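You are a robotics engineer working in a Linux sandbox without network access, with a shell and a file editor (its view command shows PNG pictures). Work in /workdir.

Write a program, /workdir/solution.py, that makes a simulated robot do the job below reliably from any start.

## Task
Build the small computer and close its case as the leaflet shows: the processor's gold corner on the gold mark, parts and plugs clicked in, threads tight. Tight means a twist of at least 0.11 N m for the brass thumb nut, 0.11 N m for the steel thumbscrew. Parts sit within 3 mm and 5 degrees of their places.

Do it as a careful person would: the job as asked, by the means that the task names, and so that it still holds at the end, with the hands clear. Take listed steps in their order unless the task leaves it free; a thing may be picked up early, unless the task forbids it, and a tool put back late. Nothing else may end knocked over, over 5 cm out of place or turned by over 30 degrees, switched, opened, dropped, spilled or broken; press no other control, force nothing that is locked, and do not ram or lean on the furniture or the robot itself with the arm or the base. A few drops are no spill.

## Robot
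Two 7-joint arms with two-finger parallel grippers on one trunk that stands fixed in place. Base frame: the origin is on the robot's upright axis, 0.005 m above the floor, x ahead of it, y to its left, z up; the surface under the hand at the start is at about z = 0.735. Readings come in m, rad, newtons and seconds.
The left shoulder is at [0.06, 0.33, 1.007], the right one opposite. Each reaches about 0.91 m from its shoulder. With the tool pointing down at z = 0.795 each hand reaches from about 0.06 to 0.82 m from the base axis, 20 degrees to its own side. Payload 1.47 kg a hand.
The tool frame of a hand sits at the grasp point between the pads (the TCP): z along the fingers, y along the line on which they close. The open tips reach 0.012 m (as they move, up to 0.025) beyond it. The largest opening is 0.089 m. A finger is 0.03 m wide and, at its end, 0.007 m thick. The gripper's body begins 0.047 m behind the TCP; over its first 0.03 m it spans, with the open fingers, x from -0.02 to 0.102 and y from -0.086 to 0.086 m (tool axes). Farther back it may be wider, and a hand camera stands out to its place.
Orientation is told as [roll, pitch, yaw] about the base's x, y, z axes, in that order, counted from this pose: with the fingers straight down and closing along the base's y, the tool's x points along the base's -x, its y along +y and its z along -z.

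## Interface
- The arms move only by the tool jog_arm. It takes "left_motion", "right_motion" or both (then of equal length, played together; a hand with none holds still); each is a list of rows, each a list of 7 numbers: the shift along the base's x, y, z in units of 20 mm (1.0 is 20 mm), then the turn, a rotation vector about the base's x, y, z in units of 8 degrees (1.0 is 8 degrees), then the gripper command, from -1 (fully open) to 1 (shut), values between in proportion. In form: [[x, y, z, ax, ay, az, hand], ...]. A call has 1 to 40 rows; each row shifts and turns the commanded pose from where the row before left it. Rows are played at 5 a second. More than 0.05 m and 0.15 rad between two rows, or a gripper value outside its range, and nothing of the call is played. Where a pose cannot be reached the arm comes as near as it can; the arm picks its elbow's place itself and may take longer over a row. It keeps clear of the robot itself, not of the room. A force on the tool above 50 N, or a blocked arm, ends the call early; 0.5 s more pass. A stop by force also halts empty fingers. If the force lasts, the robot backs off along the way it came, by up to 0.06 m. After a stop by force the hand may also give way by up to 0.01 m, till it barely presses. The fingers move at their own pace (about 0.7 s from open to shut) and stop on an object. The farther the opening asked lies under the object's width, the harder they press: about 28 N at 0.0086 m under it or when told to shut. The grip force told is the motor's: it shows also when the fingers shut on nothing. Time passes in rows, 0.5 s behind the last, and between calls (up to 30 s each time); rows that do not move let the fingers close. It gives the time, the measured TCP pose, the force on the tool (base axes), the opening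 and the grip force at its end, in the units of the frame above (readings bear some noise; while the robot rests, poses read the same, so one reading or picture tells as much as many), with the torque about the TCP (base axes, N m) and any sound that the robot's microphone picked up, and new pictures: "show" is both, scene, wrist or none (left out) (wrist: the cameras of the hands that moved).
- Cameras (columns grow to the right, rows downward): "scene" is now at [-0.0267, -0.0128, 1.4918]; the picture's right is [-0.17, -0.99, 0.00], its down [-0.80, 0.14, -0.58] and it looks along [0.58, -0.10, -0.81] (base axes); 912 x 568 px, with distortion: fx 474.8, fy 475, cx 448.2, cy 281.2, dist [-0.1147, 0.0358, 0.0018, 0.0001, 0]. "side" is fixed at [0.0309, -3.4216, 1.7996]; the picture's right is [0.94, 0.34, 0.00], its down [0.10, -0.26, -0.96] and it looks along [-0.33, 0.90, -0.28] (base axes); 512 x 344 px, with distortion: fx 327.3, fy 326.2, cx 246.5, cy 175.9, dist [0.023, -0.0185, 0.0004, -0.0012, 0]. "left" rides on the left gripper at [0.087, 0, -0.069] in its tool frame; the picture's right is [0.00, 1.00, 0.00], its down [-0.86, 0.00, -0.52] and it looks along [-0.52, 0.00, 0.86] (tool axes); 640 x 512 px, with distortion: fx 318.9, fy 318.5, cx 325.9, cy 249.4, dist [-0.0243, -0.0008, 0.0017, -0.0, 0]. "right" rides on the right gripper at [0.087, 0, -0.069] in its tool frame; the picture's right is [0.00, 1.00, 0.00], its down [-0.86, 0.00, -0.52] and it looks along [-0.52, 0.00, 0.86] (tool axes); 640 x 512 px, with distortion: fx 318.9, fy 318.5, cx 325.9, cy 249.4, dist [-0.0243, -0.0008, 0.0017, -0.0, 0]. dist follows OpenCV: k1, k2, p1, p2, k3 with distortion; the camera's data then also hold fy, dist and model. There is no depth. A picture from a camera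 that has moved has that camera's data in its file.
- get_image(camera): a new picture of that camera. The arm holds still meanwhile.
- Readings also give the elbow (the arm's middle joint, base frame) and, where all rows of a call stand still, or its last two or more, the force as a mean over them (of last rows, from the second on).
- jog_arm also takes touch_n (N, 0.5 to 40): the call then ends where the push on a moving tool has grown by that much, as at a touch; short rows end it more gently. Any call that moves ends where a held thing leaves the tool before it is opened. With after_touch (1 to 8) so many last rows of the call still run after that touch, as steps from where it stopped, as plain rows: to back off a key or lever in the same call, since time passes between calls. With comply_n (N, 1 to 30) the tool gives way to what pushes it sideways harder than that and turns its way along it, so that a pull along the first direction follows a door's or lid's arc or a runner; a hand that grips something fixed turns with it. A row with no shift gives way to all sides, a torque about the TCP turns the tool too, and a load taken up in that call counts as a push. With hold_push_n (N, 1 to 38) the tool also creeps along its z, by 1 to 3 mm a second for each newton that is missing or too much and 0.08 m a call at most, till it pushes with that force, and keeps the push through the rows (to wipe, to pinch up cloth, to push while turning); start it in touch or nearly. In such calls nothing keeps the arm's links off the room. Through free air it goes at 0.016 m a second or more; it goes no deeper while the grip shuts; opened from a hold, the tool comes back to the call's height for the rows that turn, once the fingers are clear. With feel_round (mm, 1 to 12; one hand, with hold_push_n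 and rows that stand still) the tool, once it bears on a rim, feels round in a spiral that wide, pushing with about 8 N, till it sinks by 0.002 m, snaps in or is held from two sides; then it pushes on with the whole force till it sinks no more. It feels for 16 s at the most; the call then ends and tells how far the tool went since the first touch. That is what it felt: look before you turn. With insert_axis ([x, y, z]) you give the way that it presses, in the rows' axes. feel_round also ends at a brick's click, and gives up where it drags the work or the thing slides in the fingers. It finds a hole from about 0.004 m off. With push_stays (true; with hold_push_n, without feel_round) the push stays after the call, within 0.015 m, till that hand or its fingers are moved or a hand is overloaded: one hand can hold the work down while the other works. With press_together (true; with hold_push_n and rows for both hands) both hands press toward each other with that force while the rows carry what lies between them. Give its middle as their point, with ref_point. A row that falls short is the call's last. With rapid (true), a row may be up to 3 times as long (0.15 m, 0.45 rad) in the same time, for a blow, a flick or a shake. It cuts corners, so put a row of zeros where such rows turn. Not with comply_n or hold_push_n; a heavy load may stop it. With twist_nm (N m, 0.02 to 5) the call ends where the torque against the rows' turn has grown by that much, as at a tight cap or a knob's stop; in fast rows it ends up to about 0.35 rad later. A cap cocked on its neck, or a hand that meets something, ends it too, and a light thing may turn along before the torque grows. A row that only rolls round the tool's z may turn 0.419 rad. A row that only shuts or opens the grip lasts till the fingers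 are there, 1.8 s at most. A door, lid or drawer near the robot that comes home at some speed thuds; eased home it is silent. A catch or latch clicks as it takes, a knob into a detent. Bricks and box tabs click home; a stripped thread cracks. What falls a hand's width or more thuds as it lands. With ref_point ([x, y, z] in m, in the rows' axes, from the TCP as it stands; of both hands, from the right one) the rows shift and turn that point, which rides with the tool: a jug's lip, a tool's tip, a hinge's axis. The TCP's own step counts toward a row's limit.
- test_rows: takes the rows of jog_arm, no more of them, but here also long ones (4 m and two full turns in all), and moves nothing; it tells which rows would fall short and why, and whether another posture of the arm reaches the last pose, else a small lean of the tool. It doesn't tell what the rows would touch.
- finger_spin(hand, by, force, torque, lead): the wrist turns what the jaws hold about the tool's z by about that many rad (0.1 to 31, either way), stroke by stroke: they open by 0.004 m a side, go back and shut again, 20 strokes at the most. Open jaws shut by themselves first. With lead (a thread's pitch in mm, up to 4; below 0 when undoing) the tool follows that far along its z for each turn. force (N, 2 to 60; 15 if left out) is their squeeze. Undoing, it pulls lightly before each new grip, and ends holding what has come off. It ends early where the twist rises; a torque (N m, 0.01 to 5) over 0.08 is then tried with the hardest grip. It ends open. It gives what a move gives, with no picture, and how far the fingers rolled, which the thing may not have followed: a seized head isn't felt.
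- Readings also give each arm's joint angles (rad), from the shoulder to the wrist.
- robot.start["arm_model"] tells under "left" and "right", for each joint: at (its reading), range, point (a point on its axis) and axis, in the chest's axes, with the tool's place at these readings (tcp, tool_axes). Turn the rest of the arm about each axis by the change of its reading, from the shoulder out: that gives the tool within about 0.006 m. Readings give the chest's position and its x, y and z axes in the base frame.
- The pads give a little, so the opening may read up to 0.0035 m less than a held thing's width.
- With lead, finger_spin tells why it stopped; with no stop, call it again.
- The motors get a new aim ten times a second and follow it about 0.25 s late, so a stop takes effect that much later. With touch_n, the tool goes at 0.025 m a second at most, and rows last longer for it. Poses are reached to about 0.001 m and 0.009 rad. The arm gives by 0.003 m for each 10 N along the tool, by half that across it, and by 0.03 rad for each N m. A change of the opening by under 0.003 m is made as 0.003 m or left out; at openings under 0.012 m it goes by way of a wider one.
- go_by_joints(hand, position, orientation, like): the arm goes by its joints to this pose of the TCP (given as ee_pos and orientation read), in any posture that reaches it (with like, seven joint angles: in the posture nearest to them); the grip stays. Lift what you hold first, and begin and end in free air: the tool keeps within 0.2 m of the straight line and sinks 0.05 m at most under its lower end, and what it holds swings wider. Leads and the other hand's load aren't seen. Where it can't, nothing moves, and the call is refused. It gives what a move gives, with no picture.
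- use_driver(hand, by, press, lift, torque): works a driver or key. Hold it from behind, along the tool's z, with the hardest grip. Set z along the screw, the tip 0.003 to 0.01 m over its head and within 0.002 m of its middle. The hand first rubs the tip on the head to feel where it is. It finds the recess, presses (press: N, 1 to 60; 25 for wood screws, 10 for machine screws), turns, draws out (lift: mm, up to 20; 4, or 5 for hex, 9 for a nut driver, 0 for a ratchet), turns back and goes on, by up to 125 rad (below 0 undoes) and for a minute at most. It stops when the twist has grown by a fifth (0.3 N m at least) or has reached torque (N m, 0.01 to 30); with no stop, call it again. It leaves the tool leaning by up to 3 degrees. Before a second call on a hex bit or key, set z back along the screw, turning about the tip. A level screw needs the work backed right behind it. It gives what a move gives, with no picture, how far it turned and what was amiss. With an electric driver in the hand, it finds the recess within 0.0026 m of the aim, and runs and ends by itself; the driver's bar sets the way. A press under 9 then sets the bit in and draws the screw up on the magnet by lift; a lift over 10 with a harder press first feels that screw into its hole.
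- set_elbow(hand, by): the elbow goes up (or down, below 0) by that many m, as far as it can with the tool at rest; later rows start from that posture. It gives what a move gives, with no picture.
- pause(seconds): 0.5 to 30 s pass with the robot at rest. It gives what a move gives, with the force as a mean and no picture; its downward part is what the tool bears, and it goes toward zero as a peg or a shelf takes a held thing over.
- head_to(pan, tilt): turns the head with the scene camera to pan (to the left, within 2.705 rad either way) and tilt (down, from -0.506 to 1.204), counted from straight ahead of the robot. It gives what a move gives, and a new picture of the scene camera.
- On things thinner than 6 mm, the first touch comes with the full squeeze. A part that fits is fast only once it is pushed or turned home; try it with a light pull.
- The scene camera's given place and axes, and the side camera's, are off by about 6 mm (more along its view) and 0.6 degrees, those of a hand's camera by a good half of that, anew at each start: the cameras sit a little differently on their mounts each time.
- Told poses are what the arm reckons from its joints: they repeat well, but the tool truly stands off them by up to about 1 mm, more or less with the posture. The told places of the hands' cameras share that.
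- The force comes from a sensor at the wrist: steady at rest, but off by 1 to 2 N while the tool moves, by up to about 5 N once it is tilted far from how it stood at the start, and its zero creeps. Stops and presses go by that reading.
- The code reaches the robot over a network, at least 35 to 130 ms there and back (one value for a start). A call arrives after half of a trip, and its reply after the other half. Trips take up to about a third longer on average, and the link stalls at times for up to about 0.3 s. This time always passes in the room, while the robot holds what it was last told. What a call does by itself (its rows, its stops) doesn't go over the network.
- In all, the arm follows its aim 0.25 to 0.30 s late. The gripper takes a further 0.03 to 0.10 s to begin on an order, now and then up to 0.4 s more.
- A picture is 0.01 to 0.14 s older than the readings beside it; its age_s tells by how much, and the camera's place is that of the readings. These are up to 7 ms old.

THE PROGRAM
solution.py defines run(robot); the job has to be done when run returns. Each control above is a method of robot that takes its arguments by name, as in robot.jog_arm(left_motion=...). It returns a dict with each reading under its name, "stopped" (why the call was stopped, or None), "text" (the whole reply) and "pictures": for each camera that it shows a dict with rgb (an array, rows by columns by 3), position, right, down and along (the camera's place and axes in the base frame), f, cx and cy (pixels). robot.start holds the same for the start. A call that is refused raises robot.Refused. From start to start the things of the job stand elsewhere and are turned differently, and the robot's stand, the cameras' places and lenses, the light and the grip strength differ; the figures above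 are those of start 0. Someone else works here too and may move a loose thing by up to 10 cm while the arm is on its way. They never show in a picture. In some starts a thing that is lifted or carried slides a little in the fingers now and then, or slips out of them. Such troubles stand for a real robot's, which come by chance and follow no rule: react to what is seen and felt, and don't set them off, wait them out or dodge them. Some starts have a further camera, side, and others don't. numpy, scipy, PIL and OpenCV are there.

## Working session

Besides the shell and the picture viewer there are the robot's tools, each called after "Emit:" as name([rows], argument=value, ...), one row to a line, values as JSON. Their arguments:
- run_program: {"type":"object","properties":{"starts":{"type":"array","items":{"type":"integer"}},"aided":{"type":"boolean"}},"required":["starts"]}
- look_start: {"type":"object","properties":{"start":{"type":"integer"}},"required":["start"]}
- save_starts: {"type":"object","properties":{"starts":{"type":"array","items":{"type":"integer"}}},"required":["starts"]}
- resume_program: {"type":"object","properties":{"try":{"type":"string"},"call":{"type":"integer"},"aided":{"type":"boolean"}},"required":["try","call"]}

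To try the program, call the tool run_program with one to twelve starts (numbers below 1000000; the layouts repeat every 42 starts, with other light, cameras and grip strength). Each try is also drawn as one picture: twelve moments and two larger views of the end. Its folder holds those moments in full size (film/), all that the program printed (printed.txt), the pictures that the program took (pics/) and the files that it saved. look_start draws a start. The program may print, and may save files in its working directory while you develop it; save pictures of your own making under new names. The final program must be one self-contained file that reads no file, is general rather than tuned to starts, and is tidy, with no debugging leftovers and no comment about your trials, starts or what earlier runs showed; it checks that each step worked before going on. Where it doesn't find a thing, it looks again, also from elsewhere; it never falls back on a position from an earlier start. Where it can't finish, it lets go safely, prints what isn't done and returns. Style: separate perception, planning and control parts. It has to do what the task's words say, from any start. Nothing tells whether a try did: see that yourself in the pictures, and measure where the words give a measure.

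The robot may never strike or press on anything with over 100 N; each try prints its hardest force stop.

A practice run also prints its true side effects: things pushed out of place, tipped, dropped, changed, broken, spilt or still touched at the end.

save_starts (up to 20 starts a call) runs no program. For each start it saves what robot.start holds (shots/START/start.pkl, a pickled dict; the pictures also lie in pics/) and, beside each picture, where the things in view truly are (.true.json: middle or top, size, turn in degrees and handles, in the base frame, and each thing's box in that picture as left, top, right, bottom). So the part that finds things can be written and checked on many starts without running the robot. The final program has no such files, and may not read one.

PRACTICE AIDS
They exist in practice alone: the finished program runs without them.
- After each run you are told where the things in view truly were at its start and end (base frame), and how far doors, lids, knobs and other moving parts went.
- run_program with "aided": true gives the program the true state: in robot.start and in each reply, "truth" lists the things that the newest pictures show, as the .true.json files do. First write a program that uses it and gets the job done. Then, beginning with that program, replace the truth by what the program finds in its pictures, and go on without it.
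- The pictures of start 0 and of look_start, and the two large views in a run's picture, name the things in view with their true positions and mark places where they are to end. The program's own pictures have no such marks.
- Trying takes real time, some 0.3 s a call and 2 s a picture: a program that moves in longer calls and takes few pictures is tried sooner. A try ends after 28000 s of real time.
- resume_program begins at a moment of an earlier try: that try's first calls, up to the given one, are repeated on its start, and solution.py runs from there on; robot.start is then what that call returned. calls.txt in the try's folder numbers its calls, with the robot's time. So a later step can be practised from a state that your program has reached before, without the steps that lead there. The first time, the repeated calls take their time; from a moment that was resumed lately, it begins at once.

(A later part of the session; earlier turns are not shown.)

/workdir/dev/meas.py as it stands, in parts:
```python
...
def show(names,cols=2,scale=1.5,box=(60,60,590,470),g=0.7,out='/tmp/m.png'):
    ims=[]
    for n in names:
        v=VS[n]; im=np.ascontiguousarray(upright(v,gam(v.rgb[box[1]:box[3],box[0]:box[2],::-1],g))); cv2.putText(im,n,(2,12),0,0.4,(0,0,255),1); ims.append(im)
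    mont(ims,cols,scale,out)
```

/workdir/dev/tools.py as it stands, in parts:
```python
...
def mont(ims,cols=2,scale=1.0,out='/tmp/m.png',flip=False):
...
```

```bash
cd /workdir && cat src/c0_gripper.py src/c1_shapes.py
```

```text
BLACK, DARK, GREY, STEEL, WHITE = (22, 22, 22), (48, 48, 50), (135, 138, 148), (150, 150, 145), (215, 212, 200)
BOARD_GREEN, CARD_GREEN, RED, BLUE = (25, 70, 38), (30, 100, 50), (175, 35, 32), (35, 65, 150)
BRASS, ORANGE, BENCH_BLUE, ZINC = (175, 130, 45), (180, 100, 40), (125, 170, 205), (105, 108, 105)


def strut(a, b, thickness, width):
    """A link of the gripper between two points (y, z) in mm."""
    a, b = np.array(a), np.array(b)
    link = box(width, np.linalg.norm(b - a) + 0.8 * thickness, thickness, DARK, sharp=False)
    return moved(shift_mm(0, *(a + b) / 2) @ turn(X * np.arctan2(*(b - a)[::-1])), link)


def tip_reach(opening):
    """How far the finger tips stand beyond the TCP: they swing on links 55 mm long."""
    return np.sqrt(0.055 ** 2 - (opening / 2 - 0.009) ** 2) - 0.0299


def gripper_shape(opening):
    """The hand in its tool frame; the two pads come first."""
    h, t = opening / 2 / MM, tip_reach(opening) / MM
    pivot, knuckle, elbow = (h + 9.5, t - 45), (h + 26, t - 60), (48 + h - h * h / 170, -42 - 0.2 * h - h * h / 125)
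    finger = (box(31, (h, h + 6.8), (t - 39, t), DARK, sharp=False)
              + box(17, (h + 6, h + 13), (t - 42, t - 6), DARK, sharp=False)
              + strut(pivot, knuckle, 14, 17) + strut(knuckle, elbow, 12, 14) + strut(pivot, (20, -76), 13, 27))
    body = (box((-24, 31), 102, (-75, -48), WHITE, sharp=False) + box(78, 106, (-150, -75), WHITE, sharp=False)
            + rod(0, 0, (-250, -150), 90, WHITE, sharp=False))
    camera = box(29, 30, 29, DARK, sharp=False) + box((-70, 0), 14, 14, DARK, sharp=False)
    fingers = [solid for pair in zip(finger, moved(turn(Z * np.pi), finger)) for solid in pair]
    return Shape.of(fingers, body, moved(shift_mm(94, 0, -82) @ turn(Y * -31 * DEG), camera))
def spot(x, y, z, diameter, colour=BLACK):
    """A hole or print on a level face."""
    return rod(x, y, (z, z + 0.05), diameter, colour, hard=False)


def case_shape():
    """The open case with its board: x toward the rear wall, y to the left, z up from the bench."""
    frame = (box(235, (-171.4, 172.4), (0, 5), DARK, sharp=False) + box((115, 116.5), (-169, 170), (5, 122), GREY)
             + box((-113, -111), (-168.3, 169.5), (5, 28), GREY) + box((-111, 115), (167.5, 169.5), (5, 28), GREY)
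             + box((-111, 115), (-168.3, -166.3), (5, 28), GREY) + box((-10, 115), (-162.8, -82.2), (5, 45.3), STEEL)
             + well(span(98.3, 26), span(28, 61), (46, 74), 1.8, BLACK))
    for x, y in SCREW_PLACES:
        frame += box((96, 115), span(y, 16), (111, 122), GREY) + spot(x, y, 122, 4.6)
    for x, y in BAY_PLACES:
        frame += well(span(x, 8.6), span(y, 71.6), (5, 48), 1.7, ZINC)
    for x in (53.3, -21.2):
        frame += box(span(x, 12), (-81.5, -68.5), (5, 25.4), BLACK, sharp=False)
    for y in (146.5, 106.5):
        frame += box((106, 115), span(y, 15), (16, 24), GREY)
    board = box((-102, 110), (-61, 164.8), (14.4, 16), BOARD_GREEN) + box(span(-3, 48), span(54, 48), (16, 21.7), WHITE)
    for k, side in itertools.product(range(4), (-1, 1)):
        board += moved(shift_mm(-3, 54) @ turn(Z * k * np.pi / 2), box((20.6, 23.8), span(side * 16.5, 7), (21.7, 24.9), WHITE))
    for x, y in STUD_PLACES:
        board += rod(x, y, (16, 28), 9, STEEL) + rod(x, y, (28, 40.6), 4, STEEL)
    for x in np.linspace(-28, 26, 7):
        board += rod(x, 94, (16, 23.4), 6.1, STEEL)
    for y in (2, -22):
        board += box(span(-3, 138.4), span(y, 6.5), (16, 22), BLACK)
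        board += box(span(-70, 8), span(y, 6.4), (22, 33.3), WHITE) + box(span(64, 8), span(y, 6.4), (22, 33.3), WHITE)
    for y, top in (((50, 68), 42.5), ((28, 44), 33.4), ((6, 22), 44.3), ((-32, -2), 29.3)):
        board += box((86, 115), y, (16, top), STEEL)
    board += (well(span(-60, 32.8), span(130, 32.8), (16, 20.3), 1.9, BLACK) + box(span(-60, 22), span(130, 22), (16, 17), STEEL)
              + well(span(-85, 3.8), span(77, 20.8), (16, 23.7), 1.6, BLACK)
              + well(span(22, 50.8), span(-49, 9.8), (16, 23.4), 1.7, WHITE) + well(span(-60, 14.6), span(-49, 5.4), (16, 23), 1.5, RED)
              + well(span(60, 36.4), span(151, 3), (16, 24.3), 2.2, WHITE) + well(span(60, 22.4), span(111, 3), (16, 24.3), 2.2, WHITE))
    return Shape.of(frame, board)


def tray_shape():
    """The tray, from the middle of the processor's stand; its block has holes for nuts and screws."""
    return Shape.of(box(44, (-277, 33), (0, 4), GREY), box(30, (-272, -97), (4, TRAY_TOP), GREY), box(29, 29, (4, 16), GREY),
                    well(span(0, 4), span(-57, 21), (4, 13.5), 2.8, GREY),
                    *(spot(0, y, TRAY_TOP, 9) for y in NUT_HOLES), *(spot(0, y, TRAY_TOP, 4.2) for y in SCREW_HOLES))


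def card_rack_shape():
    solids = box(152, (-92, 86), (0, 4), GREY)
    for y in (63, 25):
        solids += box(100, span(y, 8), (4, 9), GREY, sharp=False)
    for y in (-14, -60):
        solids += box((-54, 48), span(y, 8), (4, 13), GREY, sharp=False) + box((-54, -45), span(y, 8), (4, 25), GREY, sharp=False)
    return Shape.of(solids)


def card_shape(colour, port_colour, tab):
    return Shape.of(box((-51.5, 50.6), 1.6, (8.5, 64.3), colour), box(span(-2, tab), 1.6, (0, 8.5), BRASS, sharp=False),
                    box((50.6, 51.6), (-16, 2), (8, 76), STEEL), box((32.6, 50.6), (-13.8, -0.8), (16, 56), port_colour),
                    box(span(-13.5, 16.2), (-2.3, -0.8), span(38, 16), BLACK))


def fan_shape():
    """The case fan, upright, with the struts of its hub toward -x."""
    face = (spot(0, 0, 12.5, 56.6, (40, 65, 100)) + rod(0, 0, (12.5, 12.6), 25.2, WHITE, hard=False)
            + box(57, 3.4, (12.5, 12.6), WHITE, hard=False) + box(3.4, 57, (12.5, 12.6), WHITE, hard=False))
    for x, y in itertools.product((-25, 25), repeat=2):
        face += spot(x, y, 12.5, 4.1, DARK)
    return Shape.of(box(25, 60, (0, 60), WHITE), moved(shift_mm(z=30) @ turn(Y * -np.pi / 2), face))


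def hood_shape():
    vents = [spot(x, y, 118.3, 5.3) for x in np.linspace(-64, 44, 13) for y in np.linspace(88, 142, 7)]
    handle = (70, 68, 62)
    return Shape.of(box(236, 346, (0, 118.3), DARK), box(span(-10, 17.4), 109, (140, 151.5), handle),
                    *(box(span(-10, 17.4), span(y, 11), (118.3, 140), handle) for y in (-49, 49)), *vents)


STUD_PLACES, SCREW_PLACES = ((41, 54), (-47, 54)), ((104, 80), (104, -79))
BAY_PLACES = ((-32.2, -123), (-62.2, -123), (-92.2, -123))
TRAY_TOP, NUT_HOLES, SCREW_HOLES = 17, (-117, -162), (-207, -252)

CASE, TRAY, CARD_RACK, HOOD, FAN = case_shape(), tray_shape(), card_rack_shape(), hood_shape(), fan_shape()
DISK_RACK = Shape.of(box(116, 90, (0, 4), GREY), *(well(span(x, 8), span(0, 71.2), (4, 29.4), 2.7, GREY) for x in (-40, 0, 40)))
PROCESSOR = Shape.of(box(40, 40, (0, 1.9), CARD_GREEN), box(37, 37, (1.9, 4.8), (185, 182, 185)))
COOLER = Shape.of(box(58, 57, (3, 25.5), ZINC), box(58, 58, (25.5, 39.8), BLACK), box(36, 36, (0, 3), ORANGE, sharp=False),
                  box(106, 16, (2, 4), STEEL), spot(44, 0, 4, 4.8), spot(-44, 0, 4, 4.8), spot(0, 0, 39.8, 22, DARK))
HEAT_SINK = Shape.of(box(32, 32, (0, 4), ORANGE), *(box(32, span(y, 1.4), (4, 19.7), ORANGE) for y in np.linspace(-15.3, 15.3, 8)))
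NUT = Shape.of(rod(0, 0, (0, 38.6), 8, BRASS), rod(0, 0, (38.6, 48.8), 18, BRASS))
SCREW = Shape.of(rod(0, 0, (0, 8.3), 3.5, STEEL), rod(0, 0, (8.3, 12), 10.5, STEEL), rod(0, 0, (12, 22), 18, STEEL))
CELL = Shape.of(moved(shift_mm(z=10) @ turn(Y * np.pi / 2), rod(0, 0, 3.2, 20, STEEL)))
MEMORY = Shape.of(box(133, 1.4, (0, 31.5), BOARD_GREEN), box(124, 6.8, (8, 34), BLUE))
SOUND_CARD, NETWORK_CARD = card_shape((140, 35, 35), BLACK, 21), card_shape(CARD_GREEN, STEEL, 35)
DISK = Shape.of(box(7, 70, (0, 100), DARK), box(7.1, 60, (27, 95.5), (175, 172, 165), hard=False))
POWER_PLUG = Shape.of(box(50, 9.2, (0, 7.2), BLACK), box(52, 10.6, (7.2, 29.3), DARK), rod(0, 0, (29.3, 37), 6.8, DARK))
DATA_PLUG = Shape.of(box(14, 4.9, (0, 7.2), BLACK), box(15.7, 7.6, (7.2, 29.3), RED), rod(0, 0, (29.3, 34.5), 6, RED))
```

```bash
cd /workdir && cat src/d_vision.py src/k_kinematics.py dev/collect1.py
```

```text
# ======================================================================================
# Perception: pictures, and fitting shapes to the edges in them
# ======================================================================================

LUMA = np.array([0.3, 0.5, 0.2], np.float32)


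class View:
    """A picture of a hand's camera. `mount` is that camera's calibrated error, shared by its views."""

    def __init__(self, picture, mount, tool, blinds):
        self.rgb = np.ascontiguousarray(picture["rgb"], np.uint8)
        axes = np.array([picture["right"], picture["down"], picture["along"]]).T
        self.told = pose(Rotation.from_matrix(axes).as_matrix(), picture["position"])
        self.K = np.array([[picture["f"], 0, picture["cx"]], [0, picture.get("fy", picture["f"]), picture["cy"]], [0, 0, 1]])
        self.dist = np.array(picture.get("dist", np.zeros(5)), float)
        self.mount, self.tool, self.blinds = mount, tool, blinds

    @property
    def T(self):
        return self.told @ self.mount

    @property
    def eye(self):
        return self.T[:3, 3]

    def project(self, points):
        local = apply(inverse(self.T), points)
        x, y = np.moveaxis(np.clip(local[..., :2] / np.maximum(local[..., 2:], 1e-4), -1.6, 1.6), -1, 0)
        k1, k2, p1, p2 = self.dist[:4]
        r2 = x * x + y * y
        bulge = 1 + k1 * r2 + k2 * r2 * r2
        return np.stack([self.K[0, 0] * (x * bulge + 2 * p1 * x * y + p2 * (r2 + 2 * x * x)) + self.K[0, 2],
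                         self.K[1, 1] * (y * bulge + p1 * (r2 + 2 * y * y) + 2 * p2 * x * y) + self.K[1, 2]], -1)

    def shows(self, pixels, border=3):
        return np.all((pixels >= border) & (pixels < np.array(self.rgb.shape[1::-1]) - 1 - border), -1)

    def sample(self, pixels):
        """Colours at a two-dimensional array of pixels."""
        smooth = cv2.GaussianBlur(self.rgb, (0, 0), 0.6).astype(np.float32)
        return cv2.remap(smooth, pixels.astype(np.float32), None, cv2.INTER_LINEAR, borderMode=cv2.BORDER_REPLICATE)


class Edges:
    """The edges of a placed shape that one view shows, with the change of colour expected across each."""
    STEP = 0.5

    def __init__(self, view, shape, scenery, spacing):
        eye, focal = view.eye, view.K[0, 0]
        points, tangents, owners = shape.outline(eye, spacing / focal)
        keep = view.shows(view.project(points)) & (np.abs(np.sum(unit(points - eye) * tangents, 1)) < 0.95)
        points, tangents, owners = points[keep], tangents[keep], owners[keep]
        depth = np.linalg.norm(points - eye, axis=1)
        rays = unit(points - eye)
        across = unit(np.cross(rays, tangents))
        world = Shape.join([shape, scenery, view.blinds])
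        distance, index, normal = (a.reshape(2, len(points), *a.shape[1:]) for a in
                                   world.cast(eye, np.concatenate([rays + s * across / focal for s in (-0.2, 0.2)])))
        colour = world.colour[index] * (0.62 + 0.38 * normal[..., 2:])
        contrast = 2 * (colour[1] - colour[0]) / (colour.sum(0) + 40) * (index.min(0) >= 0)[:, None]
        keep = ((distance.min(0) > depth * (1 - 3 / focal)) & (index == owners).any(0)
                & (index.max(0) < len(world) - len(view.blinds))
                & ((np.abs(contrast).max(1) > 0.15) | (np.sum(normal[0] * normal[1], 1) < 0.5)))
        self.view, self.points, self.owners, self.contrast = view, points[keep], owners[keep], contrast[keep]
        self.pixels = view.project(self.points)
        self.along = unit(view.project(self.points + tangents[keep] * 1e-4) - self.pixels)
        self.normal = self.along[:, ::-1] * (1, -1)
        gain = np.sum((view.project(self.points + across[keep] * 1e-4) - self.pixels) * self.normal, 1) / 1e-4
        self.normal *= np.sign(gain)[:, None]
        self.pull = across[keep] * np.abs(gain)[:, None]
        self.weight = np.clip(np.abs(self.contrast).max(1) / 0.6, 0.35, 1)

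    def jacobian(self, T):
        """Pixels that each edge moves across itself for a shift and turn of the shape in its own frame."""
        pull = self.pull @ T[:3, :3]
        return np.c_[pull, np.cross(apply(inverse(T), self.points), pull)]

    def response(self, reach):
        """How much the picture looks like each edge at offsets of up to `reach` pixels across it."""
        count = int(reach / self.STEP) + 1
        if not len(self.points):
            return np.zeros((0, 2 * count - 1), np.float32)
        line = self.pixels[:, None] + self.normal[:, None] * (np.arange(-count, count + 1) * self.STEP)[:, None]
        profile = self.view.sample(np.concatenate([line + s * self.along[:, None] for s in (-1, 0, 1)], 1))
        profile = profile.reshape(len(line), 3, -1, 3).mean(1)
        slope = (profile[:, 2:] - profile[:, :-2]) / (profile.mean(1, keepdims=True) + 20)
        light, expected = slope @ LUMA, self.contrast @ LUMA
        light = np.where(np.abs(expected)[:, None] > 0.55, np.maximum(light * np.sign(expected)[:, None], 0), 0.7 * np.abs(light))
        tint = self.contrast - self.contrast.mean(1, keepdims=True)
        tint /= np.maximum(np.linalg.norm(tint, axis=1, keepdims=True), 0.25)
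        return np.maximum(light + np.einsum("nsc,nc->ns", slope, tint), 0).astype(np.float32)


def twisted(T, twist):
    return T @ pose(turn(twist[3:])[:3, :3], twist[:3])


def twist_between(A, B):
    D = inverse(A) @ B
    return np.r_[D[:3, 3], rotvec_of(D)]


def freedom(T, shifts, turns, frame=None):
    """How far a pose may be off (mm along, degrees about a frame's axes), as twists in its own frame."""
    local = inverse(T) @ (shift(*T[:3, 3]) if frame is None else frame)
    axes, origin = local[:3, :3].T, local[:3, 3]
    twists = np.block([[axes, np.zeros((3, 3))], [np.cross(origin, axes), axes]])
    sizes = np.r_[np.broadcast_to(shifts, 3) * MM, np.broadcast_to(turns, 3) * DEG]
    return (twists * sizes[:, None])[sizes > 0]


def peaks(response):
    """Offsets (pixels) and strengths (0 to 1) of the local maxima in rows of edge responses."""
    before, here, after = response[:, :-2], response[:, 1:-1], response[:, 2:]
    is_peak = (here > before) & (here >= after)
    nudge = np.clip((after - before) / (2 * np.maximum(2 * here - before - after, 1e-6)), -0.5, 0.5)
    offsets = (np.arange(here.shape[1]) - here.shape[1] // 2 + nudge) * Edges.STEP
    return offsets, is_peak * here ** 2 / (here ** 2 + 0.05 ** 2)


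@dataclass
class Fit:
    """A fitted pose; support is the share of the expected edges that the pictures show in place."""
    T: np.ndarray
    support: float = 0.0
    count: int = 0
    covariance: np.ndarray = None


def search_edges(edges, T, free, tries):
    """The offsets (in units of the freedom, up to two) at which the edges best meet the pictures."""
    J = np.concatenate([e.jacobian(T) for e in edges]) @ free.T
    weight = np.concatenate([e.weight for e in edges])
    sway = np.sqrt(np.mean(J ** 2, 0))
    reach = float(np.clip(2.2 * np.linalg.norm(J, axis=1).max(), 4, 45))
    response = np.concatenate([e.response(reach) for e in edges])
    thin = slice(None, None, 1 + len(J) // 400)
    J, weight, response = J[thin].astype(np.float32), weight[thin].astype(np.float32), response[thin]
    response = response / (response + 0.08)
    response -= 0.6 * ndimage.uniform_filter1d(response, 17, axis=1)
    rows, random = np.arange(len(J)) * response.shape[1], np.random.default_rng(0)
    offsets = np.vstack([np.zeros(len(free)), random.uniform(-2, 2, (2500, len(free)))])
    mesh = (np.prod(np.maximum(4 * sway, 1)) / len(offsets)) ** (1 / max(1, np.sum(4 * sway > 1)))
    for blur in (max(mesh, 1), max(mesh / 2, 0.7), max(mesh / 4, 0.4)):
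        table = ndimage.maximum_filter1d(response, 1 + 2 * int(blur), axis=1).ravel()
        cells = np.clip(offsets.astype(np.float32) @ J.T / Edges.STEP + response.shape[1] / 2, 0, response.shape[1] - 1)
        ranked, best = offsets[np.argsort(-(table[cells.astype(np.int32) + rows] @ weight))[:200]], []
        while len(ranked) and len(best) < 6:
            best.append(ranked[0])
            ranked = ranked[np.linalg.norm((ranked - ranked[0]) * sway, axis=1) > max(1.2, blur)]
        scatter = random.normal(size=(150 * len(best), len(free))) * np.minimum(0.7 * blur / (sway + 1e-6), 0.7)
        offsets = np.vstack([best, np.clip(np.repeat(best, 150, 0) + scatter, -2.3, 2.3)])
    return best[:tries]


def settle_edges(edges, T, free, offset, reach):
    """Robust least squares from an offset: the step to take, the support and the step's covariance."""
    J = np.concatenate([e.jacobian(T) for e in edges]) @ free.T
    weight = np.concatenate([e.weight for e in edges])
    places, strength = peaks(np.concatenate([e.response(reach) for e in edges]))
    step, rows = np.zeros(len(free)), np.arange(len(J))
    for width in np.geomspace(reach / 2.5, 0.6, 6):
        pull = strength / (1 + ((places - (J @ step)[:, None]) / width) ** 2) ** 2
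        nearest = pull.argmax(1)
        weighted = J.T * (pull[rows, nearest] * weight) * 2
        information = weighted @ J + np.eye(len(free))
        step = np.linalg.solve(information, weighted @ places[rows, nearest] - offset)
    met = strength * np.exp(-((places - (J @ step)[:, None]) / 0.9) ** 4)
    return step, met.max(1) @ weight / weight.sum(), np.linalg.inv(information)


def fit_shape(shape, guess, free, views, scenery, spacing=4.0, tries=1):
    """The pose near a guess, within the given freedom, at which the shape's edges meet the pictures."""
    def edges_at(offset):
        T = twisted(guess, offset @ free)
        edges = [Edges(view, shape.at(T), scenery, spacing) for view in views]
        return T, edges, sum(len(e.points) for e in edges)

    best = Fit(guess)
    T, edges, count = edges_at(np.zeros(len(free)))
    if count < 10:
        return best
    for offset in search_edges(edges, T, free, tries) if tries else [np.zeros(len(free))]:
        for reach in (5, 3):
            T, edges, count = edges_at(offset)
            if count < 10:
                break
            step, support, covariance = settle_edges(edges, T, free, offset, reach)
            offset = offset + step
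        else:
            if support > best.support:
                best = Fit(twisted(guess, offset @ free), support, count, free.T @ covariance @ free)
    return best
class Kinematics:
    """Closed-form kinematics of one arm, built from the model that the robot tells."""

    def __init__(self, model, chest):
        self.at = np.array(model["at"])
        self.low, self.high = np.array(model["range"]).T
        self.points = apply(chest, model["point"])
        self.axes = unit(np.array(model["axis"]) @ chest[:3, :3].T)
        tool_axes = Rotation.from_matrix(np.array(model["tool_axes"]).T).as_matrix()
        self.tool = chest @ pose(tool_axes, model["tcp"])
        self.shoulder = self.points[0]

    def forward(self, joints):
        """Tool poses and the places of the joints, for an array of postures."""
        angles = np.atleast_2d(joints) - self.at
        R, t, places = np.tile(np.eye(3), (len(angles), 1, 1)), np.zeros((len(angles), 3)), []
        for axis, point, angle in zip(self.axes, self.points, angles.T):
            places.append(R @ point + t)
            R = R @ axis_rotations(axis, angle)
            t = places[-1] - R @ point
        T = np.tile(np.eye(4), (len(angles), 1, 1))
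        T[:, :3, :3], T[:, :3, 3] = R, t
        return T @ self.tool, np.stack(places, 1)

    @staticmethod
    def _two_turns(first, second, v, w, branch):
        """Angles a, b with rot(first, a) rot(second, b) v = w for square axes (NaN if none)."""
        along_first, along_second = w @ first, v @ second
        with np.errstate(invalid="ignore"):
            across = branch * np.sqrt(np.sum(v * v, -1) - along_first ** 2 - along_second ** 2 + 1e-9)
        middle = np.outer(along_first, first) + np.outer(along_second, second) \
            + np.outer(across, np.cross(first, second))
        return angle_about(first, middle, w), angle_about(second, v, middle)

    def postures(self, T, count=150):
        """All postures within the joints' ranges that reach T, sampled along the last joint."""
        S, E, W, F = self.points[[0, 3, 4, 6]]
        a = self.axes
        t7 = np.tile(np.linspace(self.low[6], self.high[6], count) - self.at[6], 4)
        wrist_branch, shoulder_branch = np.repeat([[1, 1, -1, -1], [1, -1, 1, -1]], count, axis=1)
        G = T @ inverse(self.tool)
        R6 = G[:3, :3] @ axis_rotations(a[6], -t7)
        reach = S - apply(G, F) - R6 @ (W - F)
        upper, fore = np.linalg.norm(S - E), np.linalg.norm(W - E)
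        bend = angle_about(a[3], S - E, W - E)
        with np.errstate(invalid="ignore"):
            t4 = np.sign(bend) * np.arccos((upper ** 2 + fore ** 2 - np.sum(reach ** 2, 1)) / (2 * upper * fore)) - bend
        t5, t6 = self._two_turns(a[4], a[5], np.einsum("nji,nj->ni", R6, reach),
                                 axis_rotations(a[3], -t4) @ (S - E) + E - W, wrist_branch)
        R3 = R6 @ axis_rotations(a[5], -t6) @ axis_rotations(a[4], -t5) @ axis_rotations(a[3], -t4)
        t1, t2 = self._two_turns(a[0], a[1], np.tile(a[2], (len(t7), 1)), R3 @ a[2], shoulder_branch)
        t3 = angle_about(a[2], a[1], axis_rotations(a[1], -t2) @ axis_rotations(a[0], -t1) @ R3 @ a[1])
        middle = (self.low + self.high) / 2
        joints = middle + wrap(np.stack([t1, t2, t3, t4, t5, t6, t7], 1) + self.at - middle)
        return joints[self.margin(joints) > 0]

    def margin(self, joints):
        """How far each posture is from the nearest end of a joint's range."""
        return np.minimum(joints - self.low, self.high - joints).min(-1)

    def swivel(self, places):
        """How far the elbow is swung from straight up, about the line from shoulder to wrist."""
        line = unit(places[:, 4] - self.shoulder)
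        side = unit(np.cross(Z, line))
        elbow = places[:, 3] - self.shoulder
        return np.arctan2(np.sum(elbow * side, 1), np.sum(elbow * np.cross(line, side), 1))
import pickle
DOWN=pose(np.diag([-1.,1,-1]))
MOUNT=pose(np.array([[0,1,0],[-0.856,0,-0.517],[-0.517,0,0.856]]).T,[0.087,0,-0.069])
LOG=open('log.txt','w')
def log(*a): print(*a,file=LOG,flush=True)
np.set_printoptions(precision=4,suppress=True,linewidth=170)
class Arm:
    def __init__(s,robot,side):
        s.r=robot; s.side=side; s.g=-1; d=robot.start; s.upd(d); s.cmd=s.T.copy()
        s.k=Kinematics(d['arm_model'][side],pose(np.array(d['chest axes']).T,d['chest position'])); s.n=0
    def upd(s,d):
        s.d=d; s.T=pose(Rotation.from_euler('xyz',d[s.side+'_orientation']).as_matrix(),d[s.side+'_ee_pos'])@DOWN; s.q=np.array(d[s.side+'_joint angles'])
        if d['stopped'] or any('reach' in k for k in d): log('STOP',d['stopped'],[d[k] for k in d if 'reach' in k]); s.cmd=s.T.copy()
    def jog(s,rows,**k):
        d=s.r.jog_arm(**{s.side+'_motion':[[float(x) for x in r] for r in rows]},**k); s.upd(d); return d
    def move(s,T,step=0.045,**k):
        dp=T[:3,3]-s.cmd[:3,3]; rv=rotvec_of(T@inverse(s.cmd)); s.cmd=T.copy()
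        n=int(max(1,np.ceil(np.linalg.norm(dp)/step),np.ceil(np.linalg.norm(rv)/0.14)))
        return s.jog([[*(dp/n/0.02),*(np.degrees(rv)/n/8),s.g]]*n+[[0]*6+[s.g]],**k)
    def best(s,T):
        q=s.k.postures(T)
        if not len(q): return None,9
        F,P=s.k.forward(q); sw=s.k.swivel(P)
        c=sw**2+0.03*np.abs(q[:,2])**2+0.03*np.abs(q[:,4])**2+5*np.maximum(0,0.2-s.k.margin(q))+3*np.maximum(0,0.8-q[:,3])+10*np.maximum(0,P[:,3:,1].max(1)-0.48)
        i=np.argmin(c); return q[i],c[i]
    def go(s,T):
        q,c=s.best(T); s.cmd=T.copy()
        s.upd(s.r.go_by_joints(hand=s.side,position=T[:3,3].tolist(),orientation=Rotation.from_matrix((T@DOWN)[:3,:3]).as_euler('xyz').tolist(),like=q.tolist()))
        log('go',s.d['time'],q,s.q,gap(T,s.T))
    def grip(s,g): s.g=g; s.jog([[0]*6+[g]])
    def pic(s,tag):
        p=s.r.get_image(camera=s.side)['pictures'][s.side]
        p=dict(p,tool=s.T,width=s.d[s.side+'_width'],q=s.q,side=s.side,tag=tag)
        pickle.dump(p,open(f'v_{s.side}_{s.n:03d}_{tag}.pkl','wb')); s.n+=1
PTS=np.array([[x,y,z] for x,y0,z in [(0.015,0.05,0.012),(-0.015,0.05,0.012),(0.02,0.086,-0.047),(-0.02,0.086,-0.047),(0.102,0.025,-0.047),(0.06,0.025,-0.047),(-0.04,0.05,-0.05),(-0.045,0.045,-0.15),(0.11,0.045,-0.1),(0,0.07,-0.02)] for y in (y0,-y0)])
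def run(robot):
    A={s:Arm(robot,s) for s in ('left','right')}
    tr={}
    for t in robot.start['truth']: tr.setdefault(t['name'],[]).append(t)
    pickle.dump(robot.start['truth'],open('truth.pkl','wb'))
    z0=tr['black case hood'][0]['foot_top_z'][0]; yaw=(tr['square processor'][0]['yaw']+90)*DEG
    C=flat_pose(*tr['black power plug'][0]['centre'][:2],z0,yaw)@shift(-0.0574,0.1444)
    def clear(T):
        P=apply(T,PTS); L=apply(inverse(C),P)
        if L[:,2].min()<0.045: return False
        if np.any((abs(L[:,0]-0.11)<0.035)&(abs(L[:,1])<0.2)&(L[:,2]<0.145)): return False
        if np.any((abs(L[:,0])<0.14)&(abs(L[:,1])<0.2)&(L[:,2]<0.085)): return False
        for n,l in tr.items():
            for t in l:
                Q=apply(inverse(flat_pose(*t['centre'],t['yaw']*DEG)),P)
                if np.any(np.all(abs(Q)<np.array(t['size'])/2+0.025,1)): return False
        if (P[:,:2]@C[:2,1]).max()>0.66 or (P[:,:2]@C[:2,0]).max()>0.82: return False
        return True
    def view(side,tag,target,az,tilt,dist):
        a=A[side]; opts=[]
        for extra in (0,0.02,0.04,0.06,0.09):
          for roll in (0,np.pi,np.pi/2,-np.pi/2):
            cam=shift(*target)@turn(Z*(yaw+az*DEG))@turn(Y*tilt*DEG)@shift(0,0,dist+extra)@turn(Z*roll)@pose(np.array([[0,-1.,0],[-1,0,0],[0,0,-1]]).T)@turn(X*-8*DEG)
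            T=cam@inverse(MOUNT); T[:3,:3]=Rotation.from_matrix(T[:3,:3]).as_matrix()
            if not clear(T): continue
            up=max(0,z0+0.2-apply(T,PTS)[:,2].min()); H=shift(0,0,up)@T
            c=max(a.best(T)[1],a.best(H)[1])
            if c<0.8: opts.append((c+extra*15+(1+T[2,2])+(0.5 if tilt==0 and roll else 0),len(opts),T,H))
        if not opts: log('skip',side,tag,az,tilt); return
        _,_,T,H=min(opts)
        try: a.go(H)
        except robot.Refused as e: log('refused',e); a.cmd=a.T.copy(); return
        a.move(T); a.pic(tag)
        if gap(T,H)[0]>0.002: a.move(H)
    L,R=A['left'],A['right']
    R.go(shift(0.4,-0.45,1.15)@turn(Z*np.pi)@DOWN)
    cen=lambda n:np.mean([t['centre'] for t in tr[n]],0)
    for az,tilt in [(0,0),(90,0),(180,0),(270,0),(180,35),(90,35),(135,50),(225,40),(0,20),(180,55)]: view('left','board',apply(C,[0,0.06,0.015]),az,tilt,0.18)
    for az,tilt in [(0,0),(180,40),(120,50)]: view('left','rear',apply(C,[0.09,0.1,0.05]),az,tilt,0.16)
    for tag,p,d in [('cpu',(cen('square processor')+cen('clock cell'))/2,0.15),('cooler',cen('low fan cooler'),0.16),('fan',cen('white case fan'),0.15),('sink',cen('orange heat sink'),0.15),('cards',cen('green network card'),0.18),('ram',cen('blue memory module'),0.16),('ssd',cen('solid-state disk'),0.2)]:
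        for az,tilt in [(0,0),(180,50),(270,50),(90,50),(0,40)]: view('left',tag,p,az,tilt,d)
    L.go(shift(0.45,0.3,1.1)@turn(Z*np.pi)@DOWN)
    for az,tilt in [(0,0),(90,0),(180,0),(270,0),(180,35),(270,35),(225,50),(90,35),(0,20),(180,55)]: view('right','board',apply(C,[0,-0.03,0.015]),az,tilt,0.18)
    for az,tilt in [(0,0),(180,45),(270,40),(90,45),(130,55)]: view('right','psu',apply(C,[0.03,-0.12,0.045]),az,tilt,0.15)
    for az,tilt in [(0,0),(180,45),(270,35),(90,45)]: view('right','bay',apply(C,[-0.11,-0.11,0.03]),az,tilt,0.16)
    for az,tilt in [(0,0),(180,45),(270,45),(90,45),(0,30)]: view('right','hood',cen('black case hood')+Z*0.04,az,tilt,0.3)
    for az,tilt in [(90,50),(270,50)]: view('right','handle',cen('black case hood')+Z*0.06,az,tilt,0.17)
    R.go(shift(0.45,-0.08,1.1)@turn(X*60*DEG)@turn(Z*np.pi/2)@DOWN)
    for y in (np.pi,np.pi/2):
        L.go(shift(0.45,0.08,1.05)@turn(Z*y)@DOWN)
        for g in (-1,0,1):
            L.grip(g); R.pic('hand')
            if y==np.pi: L.pic('fingers')
    for g in (0,1): R.grip(g); R.pic('fingers')
```

```bash
cd /workdir && cat dev/tools.py dev/meas.py dev/tune.py; cat dev/tune_parts.out; ls runs/005_start0 | head -100
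```

```text
import json, pickle, numpy as np, cv2, glob, os
np.set_printoptions(precision=4, suppress=True, linewidth=170)
class Cam:
    def __init__(s, d, rgb=None):
        s.p=np.array(d['position'],float); R=np.array([d['right'],d['down'],d['along']],float).T
        u,_,vt=np.linalg.svd(R); s.R=u@vt
        s.K=np.array([[d['f'],0,d['cx']],[0,d.get('fy',d['f']),d['cy']],[0,0,1.]]); s.dist=np.array(d.get('dist',[0]*5),float)
        s.rgb=d.get('rgb',rgb)
    def ray(s,uv):
        uv=np.array(uv,float).reshape(-1,1,2); n=cv2.undistortPoints(uv,s.K,s.dist).reshape(-1,2)
        r=np.c_[n,np.ones(len(n))]@s.R.T; return r/np.linalg.norm(r,axis=1,keepdims=True)
    def onz(s,uv,z):
        r=s.ray(uv); return s.p+r*((z-s.p[2])/r[:,2])[:,None]
    def proj(s,P):
        P=(np.array(P,float).reshape(-1,3)-s.p)@s.R
        return cv2.projectPoints(P,np.zeros(3),np.zeros(3),s.K,s.dist)[0].reshape(-1,2)
def load(png):
    return Cam(json.load(open(png[:-4]+'.json')), cv2.imread(png)[...,::-1].copy())
def mont(ims,cols=2,scale=1.0,out='/tmp/m.png',flip=False):
    ims=[cv2.imread(i) if isinstance(i,str) else i for i in ims]
    if flip: ims=[i[::-1,::-1] for i in ims]
    ims=[cv2.resize(i,None,fx=scale,fy=scale,interpolation=cv2.INTER_CUBIC if scale>1 else cv2.INTER_AREA) for i in ims]
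    ims=[i if i.ndim==3 else cv2.cvtColor(i,cv2.COLOR_GRAY2BGR) for i in ims]
    h=max(i.shape[0] for i in ims); w=max(i.shape[1] for i in ims); rows=-(-len(ims)//cols)
    M=np.zeros((rows*h,cols*w,3),np.uint8)
    for k,i in enumerate(ims): M[k//cols*h:k//cols*h+i.shape[0],k%cols*w:k%cols*w+i.shape[1]]=i
    cv2.imwrite(out,M)
def truth(i):
    T={}
    for f in glob.glob(f'/workdir/shots/{i}/pics/*.true.json'):
        for t in json.load(open(f))['things']: T[(t['name'],tuple(t['centre']))]=t
    return list(T.values())
exec(open('/workdir/src/a_geometry.py').read())
import pickle,glob,sys,os
sys.path.insert(0,'/workdir/dev')
from tools import mont
np.set_printoptions(precision=2,suppress=True,linewidth=170)
RUN='/workdir/runs/005_start0'
BA=pickle.load(open(RUN+'/ba0.pkl','rb'))
class MV:
    def __init__(s,f):
        s.d=v=pickle.load(open(f,'rb')); n=os.path.basename(f)[2:-4]; s.tag=v['tag']; s.rgb=v['rgb']
        h=BA['H'][int(v['side']=='right')]
        s.T=BA[n][0] if n in BA else pose(Rotation.from_matrix(np.array([v['right'],v['down'],v['along']]).T).as_matrix(),v['position'])@pose(turn(h[3:])[:3,:3],h[:3])
        s.K=np.array([[v['f'],0,v['cx']],[0,v['fy'],v['cy']],[0,0,1]]); s.dist=v['dist']; s.name=n[0].upper()+str(int(n.split('_')[1]))
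    def proj(s,P):
        q=apply(inverse(s.T),P); x,y=q[...,0]/q[...,2],q[...,1]/q[...,2]; r2=x*x+y*y; k=s.dist; f=1+k[0]*r2+k[1]*r2*r2
        return np.stack([s.K[0,0]*(x*f+2*k[2]*x*y+k[3]*(r2+2*x*x))+s.K[0,2],s.K[1,1]*(y*f+k[2]*(r2+2*y*y)+2*k[3]*x*y)+s.K[1,2]],-1)
VS={}
for f in sorted(glob.glob(RUN+'/v_*.pkl')):
    v=MV(f); VS[v.name]=v
def gam(im,g): return (255*(im/255.)**g).astype(np.uint8)
def ortho(v,F,plane,ar,br,s=4,g=0.7,tick=10):
    """plane: ('z',h): horizontal=-y, vertical up=x ; ('x',h): horizontal=-y, up=z ; ('y',h): horizontal=x, up=z. ar horizontal range, br vertical range (mm)"""
    v=VS[v] if isinstance(v,str) else v; ax,h=plane
    a=np.arange(ar[0],ar[1],1/s) if ax=='y' else np.arange(ar[1],ar[0],-1/s); b=np.arange(br[1],br[0],-1/s); A,B=np.meshgrid(a,b); H=np.full_like(A,h)
    P={'z':(B,A,H),'x':(H,A,B),'y':(A,H,B)}[ax]; uv=v.proj(apply(F,np.stack(P,-1)*MM)).astype(np.float32)
    im=cv2.remap(gam(v.rgb[...,::-1],g),uv[...,0],uv[...,1],cv2.INTER_CUBIC)
    for t in np.arange(np.ceil(ar[0]/tick)*tick,ar[1],tick):
        i=int(np.argmin(abs(a-t))); cv2.putText(im,'%d'%t,(i-10,im.shape[0]-4),0,0.35,(0,255,255),1)
        for u in np.arange(np.ceil(br[0]/tick)*tick,br[1],tick):
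            j=int(np.argmin(abs(b-u))); cv2.drawMarker(im,(i,j),(255,0,255),cv2.MARKER_CROSS,3,1); cv2.putText(im,'%d'%u,(0,j+4),0,0.35,(0,255,255),1)
    cv2.putText(im,'%s %s=%g'%(v.name,ax,h),(30,14),0,0.5,(0,0,255),1)
    return im
def upright(v,im):
    d=v.T[2,:2]  # image direction of world up
    if abs(d[1])>abs(d[0]): return im if d[1]<0 else im[::-1,::-1]
    return np.rot90(im,1 if d[0]>0 else -1)
def show(names,cols=2,scale=1.5,box=(60,60,590,470),g=0.7,out='/tmp/m.png'):
    ims=[]
    for n in names:
        v=VS[n]; im=np.ascontiguousarray(upright(v,gam(v.rgb[box[1]:box[3],box[0]:box[2],::-1],g))); cv2.putText(im,n,(2,12),0,0.4,(0,0,255),1); ims.append(im)
    mont(ims,cols,scale,out)
exec(open('/workdir/dev/meas.py').read())
for f in ('b_solids','c0_gripper','d_vision'): exec(open(f'/workdir/src/{f}.py').read())
import re
def mkview(m):
    v=View(m.d,np.eye(4),m.d['tool'],gripper_shape(m.d['width']).at(m.d['tool'])); v.told=m.T; v.name=m.name; v.tag=m.tag; return v
VW={n:mkview(m) for n,m in VS.items()}
TABLE=Shape.of(box(3000,3000,(-20,0),BENCH_BLUE,sharp=False)).at(shift(0.5,0,0.735))
def tune(text,F,views,scenery=TABLE,reaches=(7,6,5,4,3,3),free_pose=(5,),sig=3.0,spacing=2.5):
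    p=[]; 
    def sub(m): p.append(float(m.group(1))); return 'p[%d]'%(len(p)-1)
    code=re.sub(r'~(-?[\d.]+)',sub,text); p=np.array(p); p0=p.copy(); cc=compile(code,'m','exec')
    def build(p):
        g=dict(globals(),p=p); exec(cc,g); return g['S']
    for reach in reaches:
        S=build(p); E=[Edges(v,S.at(F),scenery,spacing) for v in views]
        own=np.concatenate([e.owners for e in E]); P=apply(inverse(F),np.concatenate([e.points for e in E])); J6=np.concatenate([e.jacobian(F) for e in E])
        u=np.einsum('nji,nj->ni',S.R[own],P-S.centre[own])/S.half[own]; J=[]
        for k in range(len(p)):
            q=p.copy(); q[k]+=0.01; S2=build(q); P2=np.einsum('nij,nj->ni',S2.R[own],u*S2.half[own])+S2.centre[own]; J.append(np.sum((P2-P)*J6[:,:3],1)/0.01)
        J=np.array(J+[J6[:,k]*(1e-3 if k<3 else DEG) for k in free_pose]).T
        w=np.concatenate([e.weight for e in E]); pl,st=peaks(np.concatenate([e.response(reach) for e in E])); rows=np.arange(len(J)); step=np.zeros(J.shape[1]); off=np.r_[p-p0,np.zeros(len(free_pose))]
        for width in np.geomspace(reach/2,max(0.7,reach/5),6):
            pull=st/(1+((pl-(J@step)[:,None])/width)**2)**2; n=pull.argmax(1); W=J.T*(pull[rows,n]*w); H=W@J+np.eye(len(step))/sig**2
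            step=np.linalg.solve(H,W@pl[rows,n]-off/sig**2)
        p=p+step[:len(p)]; tw=np.zeros(6)
        for k,s in zip(free_pose,step[len(p):]): tw[k]=s*(1e-3 if k<3 else DEG)
        F=twisted(F,tw)
    sd=np.sqrt(np.diag(np.linalg.inv(H)))
    print('support',((st*(abs(pl-(J@step)[:,None])<0.8)).max(1)@w/w.sum()).round(2),'pose',F[:3,3]*1e3,round(yaw_of(F)/DEG,3),'weak',[(round(p[k],1).item(),round(sd[k],1).item()) for k in range(len(p)) if sd[k]>0.4])
    return re.sub(r'p\[(\d+)\]',lambda m:'~%.1f'%p[int(m.group(1))],code),build(p),F
def overlay(v,S,scenery=TABLE,scale=3,g=0.7,crop=None,pad=8):
    e=Edges(v,S,scenery,2.5); 
    x0,y0,x1,y1=crop or (*np.maximum(e.pixels.min(0)-pad,0).astype(int),*(e.pixels.max(0)+pad).astype(int))
    im=cv2.resize(gam(v.rgb[y0:y1,x0:x1,::-1],g),None,fx=scale,fy=scale,interpolation=cv2.INTER_CUBIC)
    pl,st=peaks(e.response(3)); ok=(st*(abs(pl)<0.8)).max(1)>0.4
    for q,o in zip((e.pixels-(x0,y0)+.5)*scale-.5,ok): cv2.circle(im,tuple((q*8).astype(int)),7,(255,255,0) if o else (255,0,255),-1,cv2.LINE_8,3)
    return np.ascontiguousarray(upright(v,im))
tray 15 support 0.65 pose [414.68  77.63 734.3 ] -13.602 weak [(-277.3, 1.0), (-272.4, 0.4)]
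   9.0 4.0 43.4 -277.3 32.8 3.7 30.2 -272.4 -97.2 17.1 29.0 28.8 -117.2 -162.3 -207.4 -252.5 9.6 -57.2 26.8 13.7 16.1 17.8 37.1 20.8 13.6 tilt 0.0
cooler 7 support 0.62 pose [462.45 261.01 734.3 ] -12.113 weak []
   58.4 56.8 25.8 58.1 39.7 110.2 15.0 12.0 41.9 4.4 tilt 0.0
fan 5 support 0.89 pose [554.92 182.16 734.3 ] 76.495 weak []
   60.2 24.8 56.6 25.2 3.4 25.0 4.1 tilt 0.0
sink 5 support 0.53 pose [612.23 466.71 734.3 ] 45.396 weak [(4.1, 0.7)]
   4.1 1.9 19.5 tilt 0.0
nut 5 support 0.77 pose [376.76 171.58 738.5 ] -118.004 weak []
   38.6 7.9 48.8 17.9 tilt 83.1
screw 7 support 0.53 pose [430.5  168.74 742.96] -76.196 weak []
   8.3 3.4 12.1 10.7 21.9 17.9 tilt 89.4
red 5 support 0.64 pose [704.91 270.88 739.44] -22.818 weak [(14.2, 0.5), (15.8, 0.5)]
   50.6 8.5 64.0 -15.9 2.2 32.6 -13.7 14.2 55.8 -13.7 16.4 37.7 15.8 tilt 1.2
green 5 support 0.53 pose [722.7  313.61 738.7 ] -22.668 weak [(15.3, 0.4)]
   50.8 64.6 -16.0 1.9 32.6 -14.0 15.3 56.0 -13.3 16.4 38.2 15.8 tilt 1.3
ram 5 support 0.53 pose [750.61 384.05 738.87] -22.606 weak []
   132.0 31.8 123.7 6.6 9.4 tilt 4.5
rack 6 support 0.42 pose [727.5 326.5 734.3] -22.596 weak []
   -75.8 76.2 -92.0 86.2 tilt 0.0
disks 11 support 0.59 pose [513.82 386.47 734.3 ] -17.98 weak []
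   115.7 89.8 13.5 76.7 29.4 105.0 59.9 31.7 100.5 tilt 0.0
hood 7 support 0.78 pose [ 525.69 -433.92  734.3 ] -91.813 weak []
   235.8 345.8 118.3 -10.1 17.4 109.2 140.0 151.2 48.9 11.1 101.9 2.8 80.5 -78.0 5.3 -64.1 43.9 88.0 142.1 tilt 0.0
plug 7 support 0.58 pose [ 568.02 -227.85  785.86] -13.75 weak []
   51.7 10.1 7.0 29.1 49.7 9.2 37.3 6.6 tilt 90.0
data 10 support 0.65 pose [ 518.45 -215.73  784.58] -13.713 weak []
   15.5 7.4 7.1 29.3 13.9 4.9 34.5 6.0 tilt 90.0
ba0.pkl
ba1.pkl
calls.txt
film
film.png
log.txt
pics
printed.txt
solution.py
truth.pkl
v_left_000_board.pkl
v_left_001_board.pkl
v_left_002_board.pkl
v_left_003_board.pkl
v_left_004_board.pkl
v_left_005_board.pkl
v_left_006_board.pkl
v_left_007_board.pkl
v_left_008_board.pkl
v_left_009_board.pkl
v_left_010_rear.pkl
v_left_011_rear.pkl
v_left_012_rear.pkl
v_left_013_cpu.pkl
v_left_014_cpu.pkl
v_left_015_cpu.pkl
v_left_016_cpu.pkl
v_left_017_cpu.pkl
v_left_018_cooler.pkl
v_left_019_cooler.pkl
v_left_020_cooler.pkl
v_left_021_cooler.pkl
v_left_022_cooler.pkl
v_left_023_fan.pkl
v_left_024_fan.pkl
v_left_025_fan.pkl
v_left_026_fan.pkl
v_left_027_fan.pkl
v_left_028_sink.pkl
v_left_029_cards.pkl
v_left_030_cards.pkl
v_left_031_cards.pkl
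v_left_032_ram.pkl
v_left_033_ram.pkl
v_left_034_ram.pkl
v_left_035_ssd.pkl
v_left_036_ssd.pkl
v_left_037_ssd.pkl
v_left_038_ssd.pkl
v_left_039_fingers.pkl
v_left_040_fingers.pkl
v_left_041_fingers.pkl
v_right_000_board.pkl
v_right_001_board.pkl
v_right_002_board.pkl
v_right_003_board.pkl
v_right_004_board.pkl
v_right_005_board.pkl
v_right_006_board.pkl
v_right_007_board.pkl
v_right_008_board.pkl
v_right_009_board.pkl
v_right_010_psu.pkl
v_right_011_psu.pkl
v_right_012_psu.pkl
v_right_013_psu.pkl
v_right_014_psu.pkl
v_right_015_bay.pkl
v_right_016_bay.pkl
v_right_017_bay.pkl
v_right_018_bay.pkl
v_right_019_hood.pkl
v_right_020_hood.pkl
v_right_021_hood.pkl
v_right_022_hood.pkl
v_right_023_hood.pkl
v_right_024_handle.pkl
v_right_025_handle.pkl
v_right_026_hand.pkl
v_right_027_hand.pkl
v_right_028_hand.pkl
v_right_029_hand.pkl
v_right_030_hand.pkl
v_right_031_hand.pkl
v_right_032_fingers.pkl
v_right_033_fingers.pkl
```

View /workdir/start0/pics/000_scene.png

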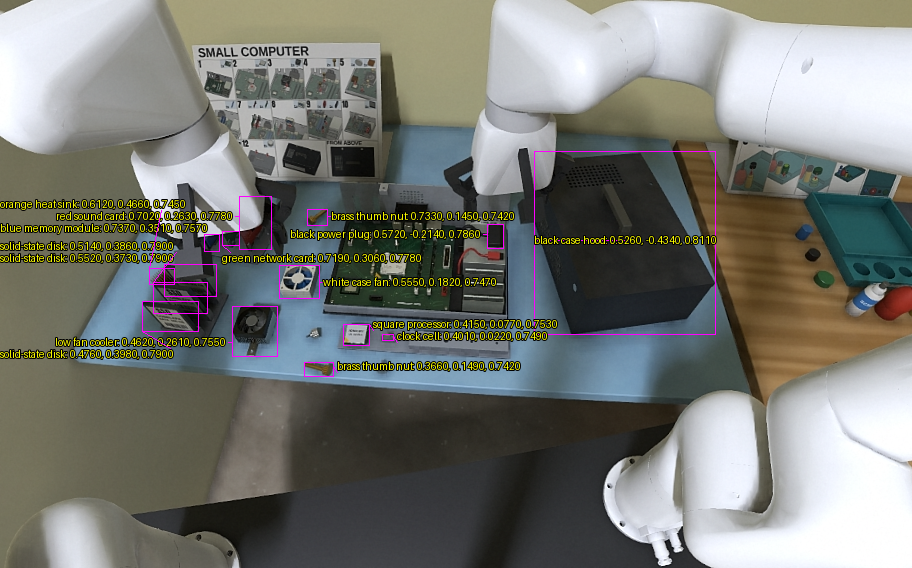

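```bash
cd /workdir && python3 -c "
import sys; sys.path.insert(0,'dev')
from tools import *
mont(['runs/003_start0/pics/006_left.png','runs/003_start0/pics/008_left.png'],2,1.5,'/tmp/m.png',flip=True)
exec(open('dev/meas.py').read())
show(['L4','L6','R11','R14'],2,1.6,out='/tmp/m2.png')
"
```

```text
(no output)
```

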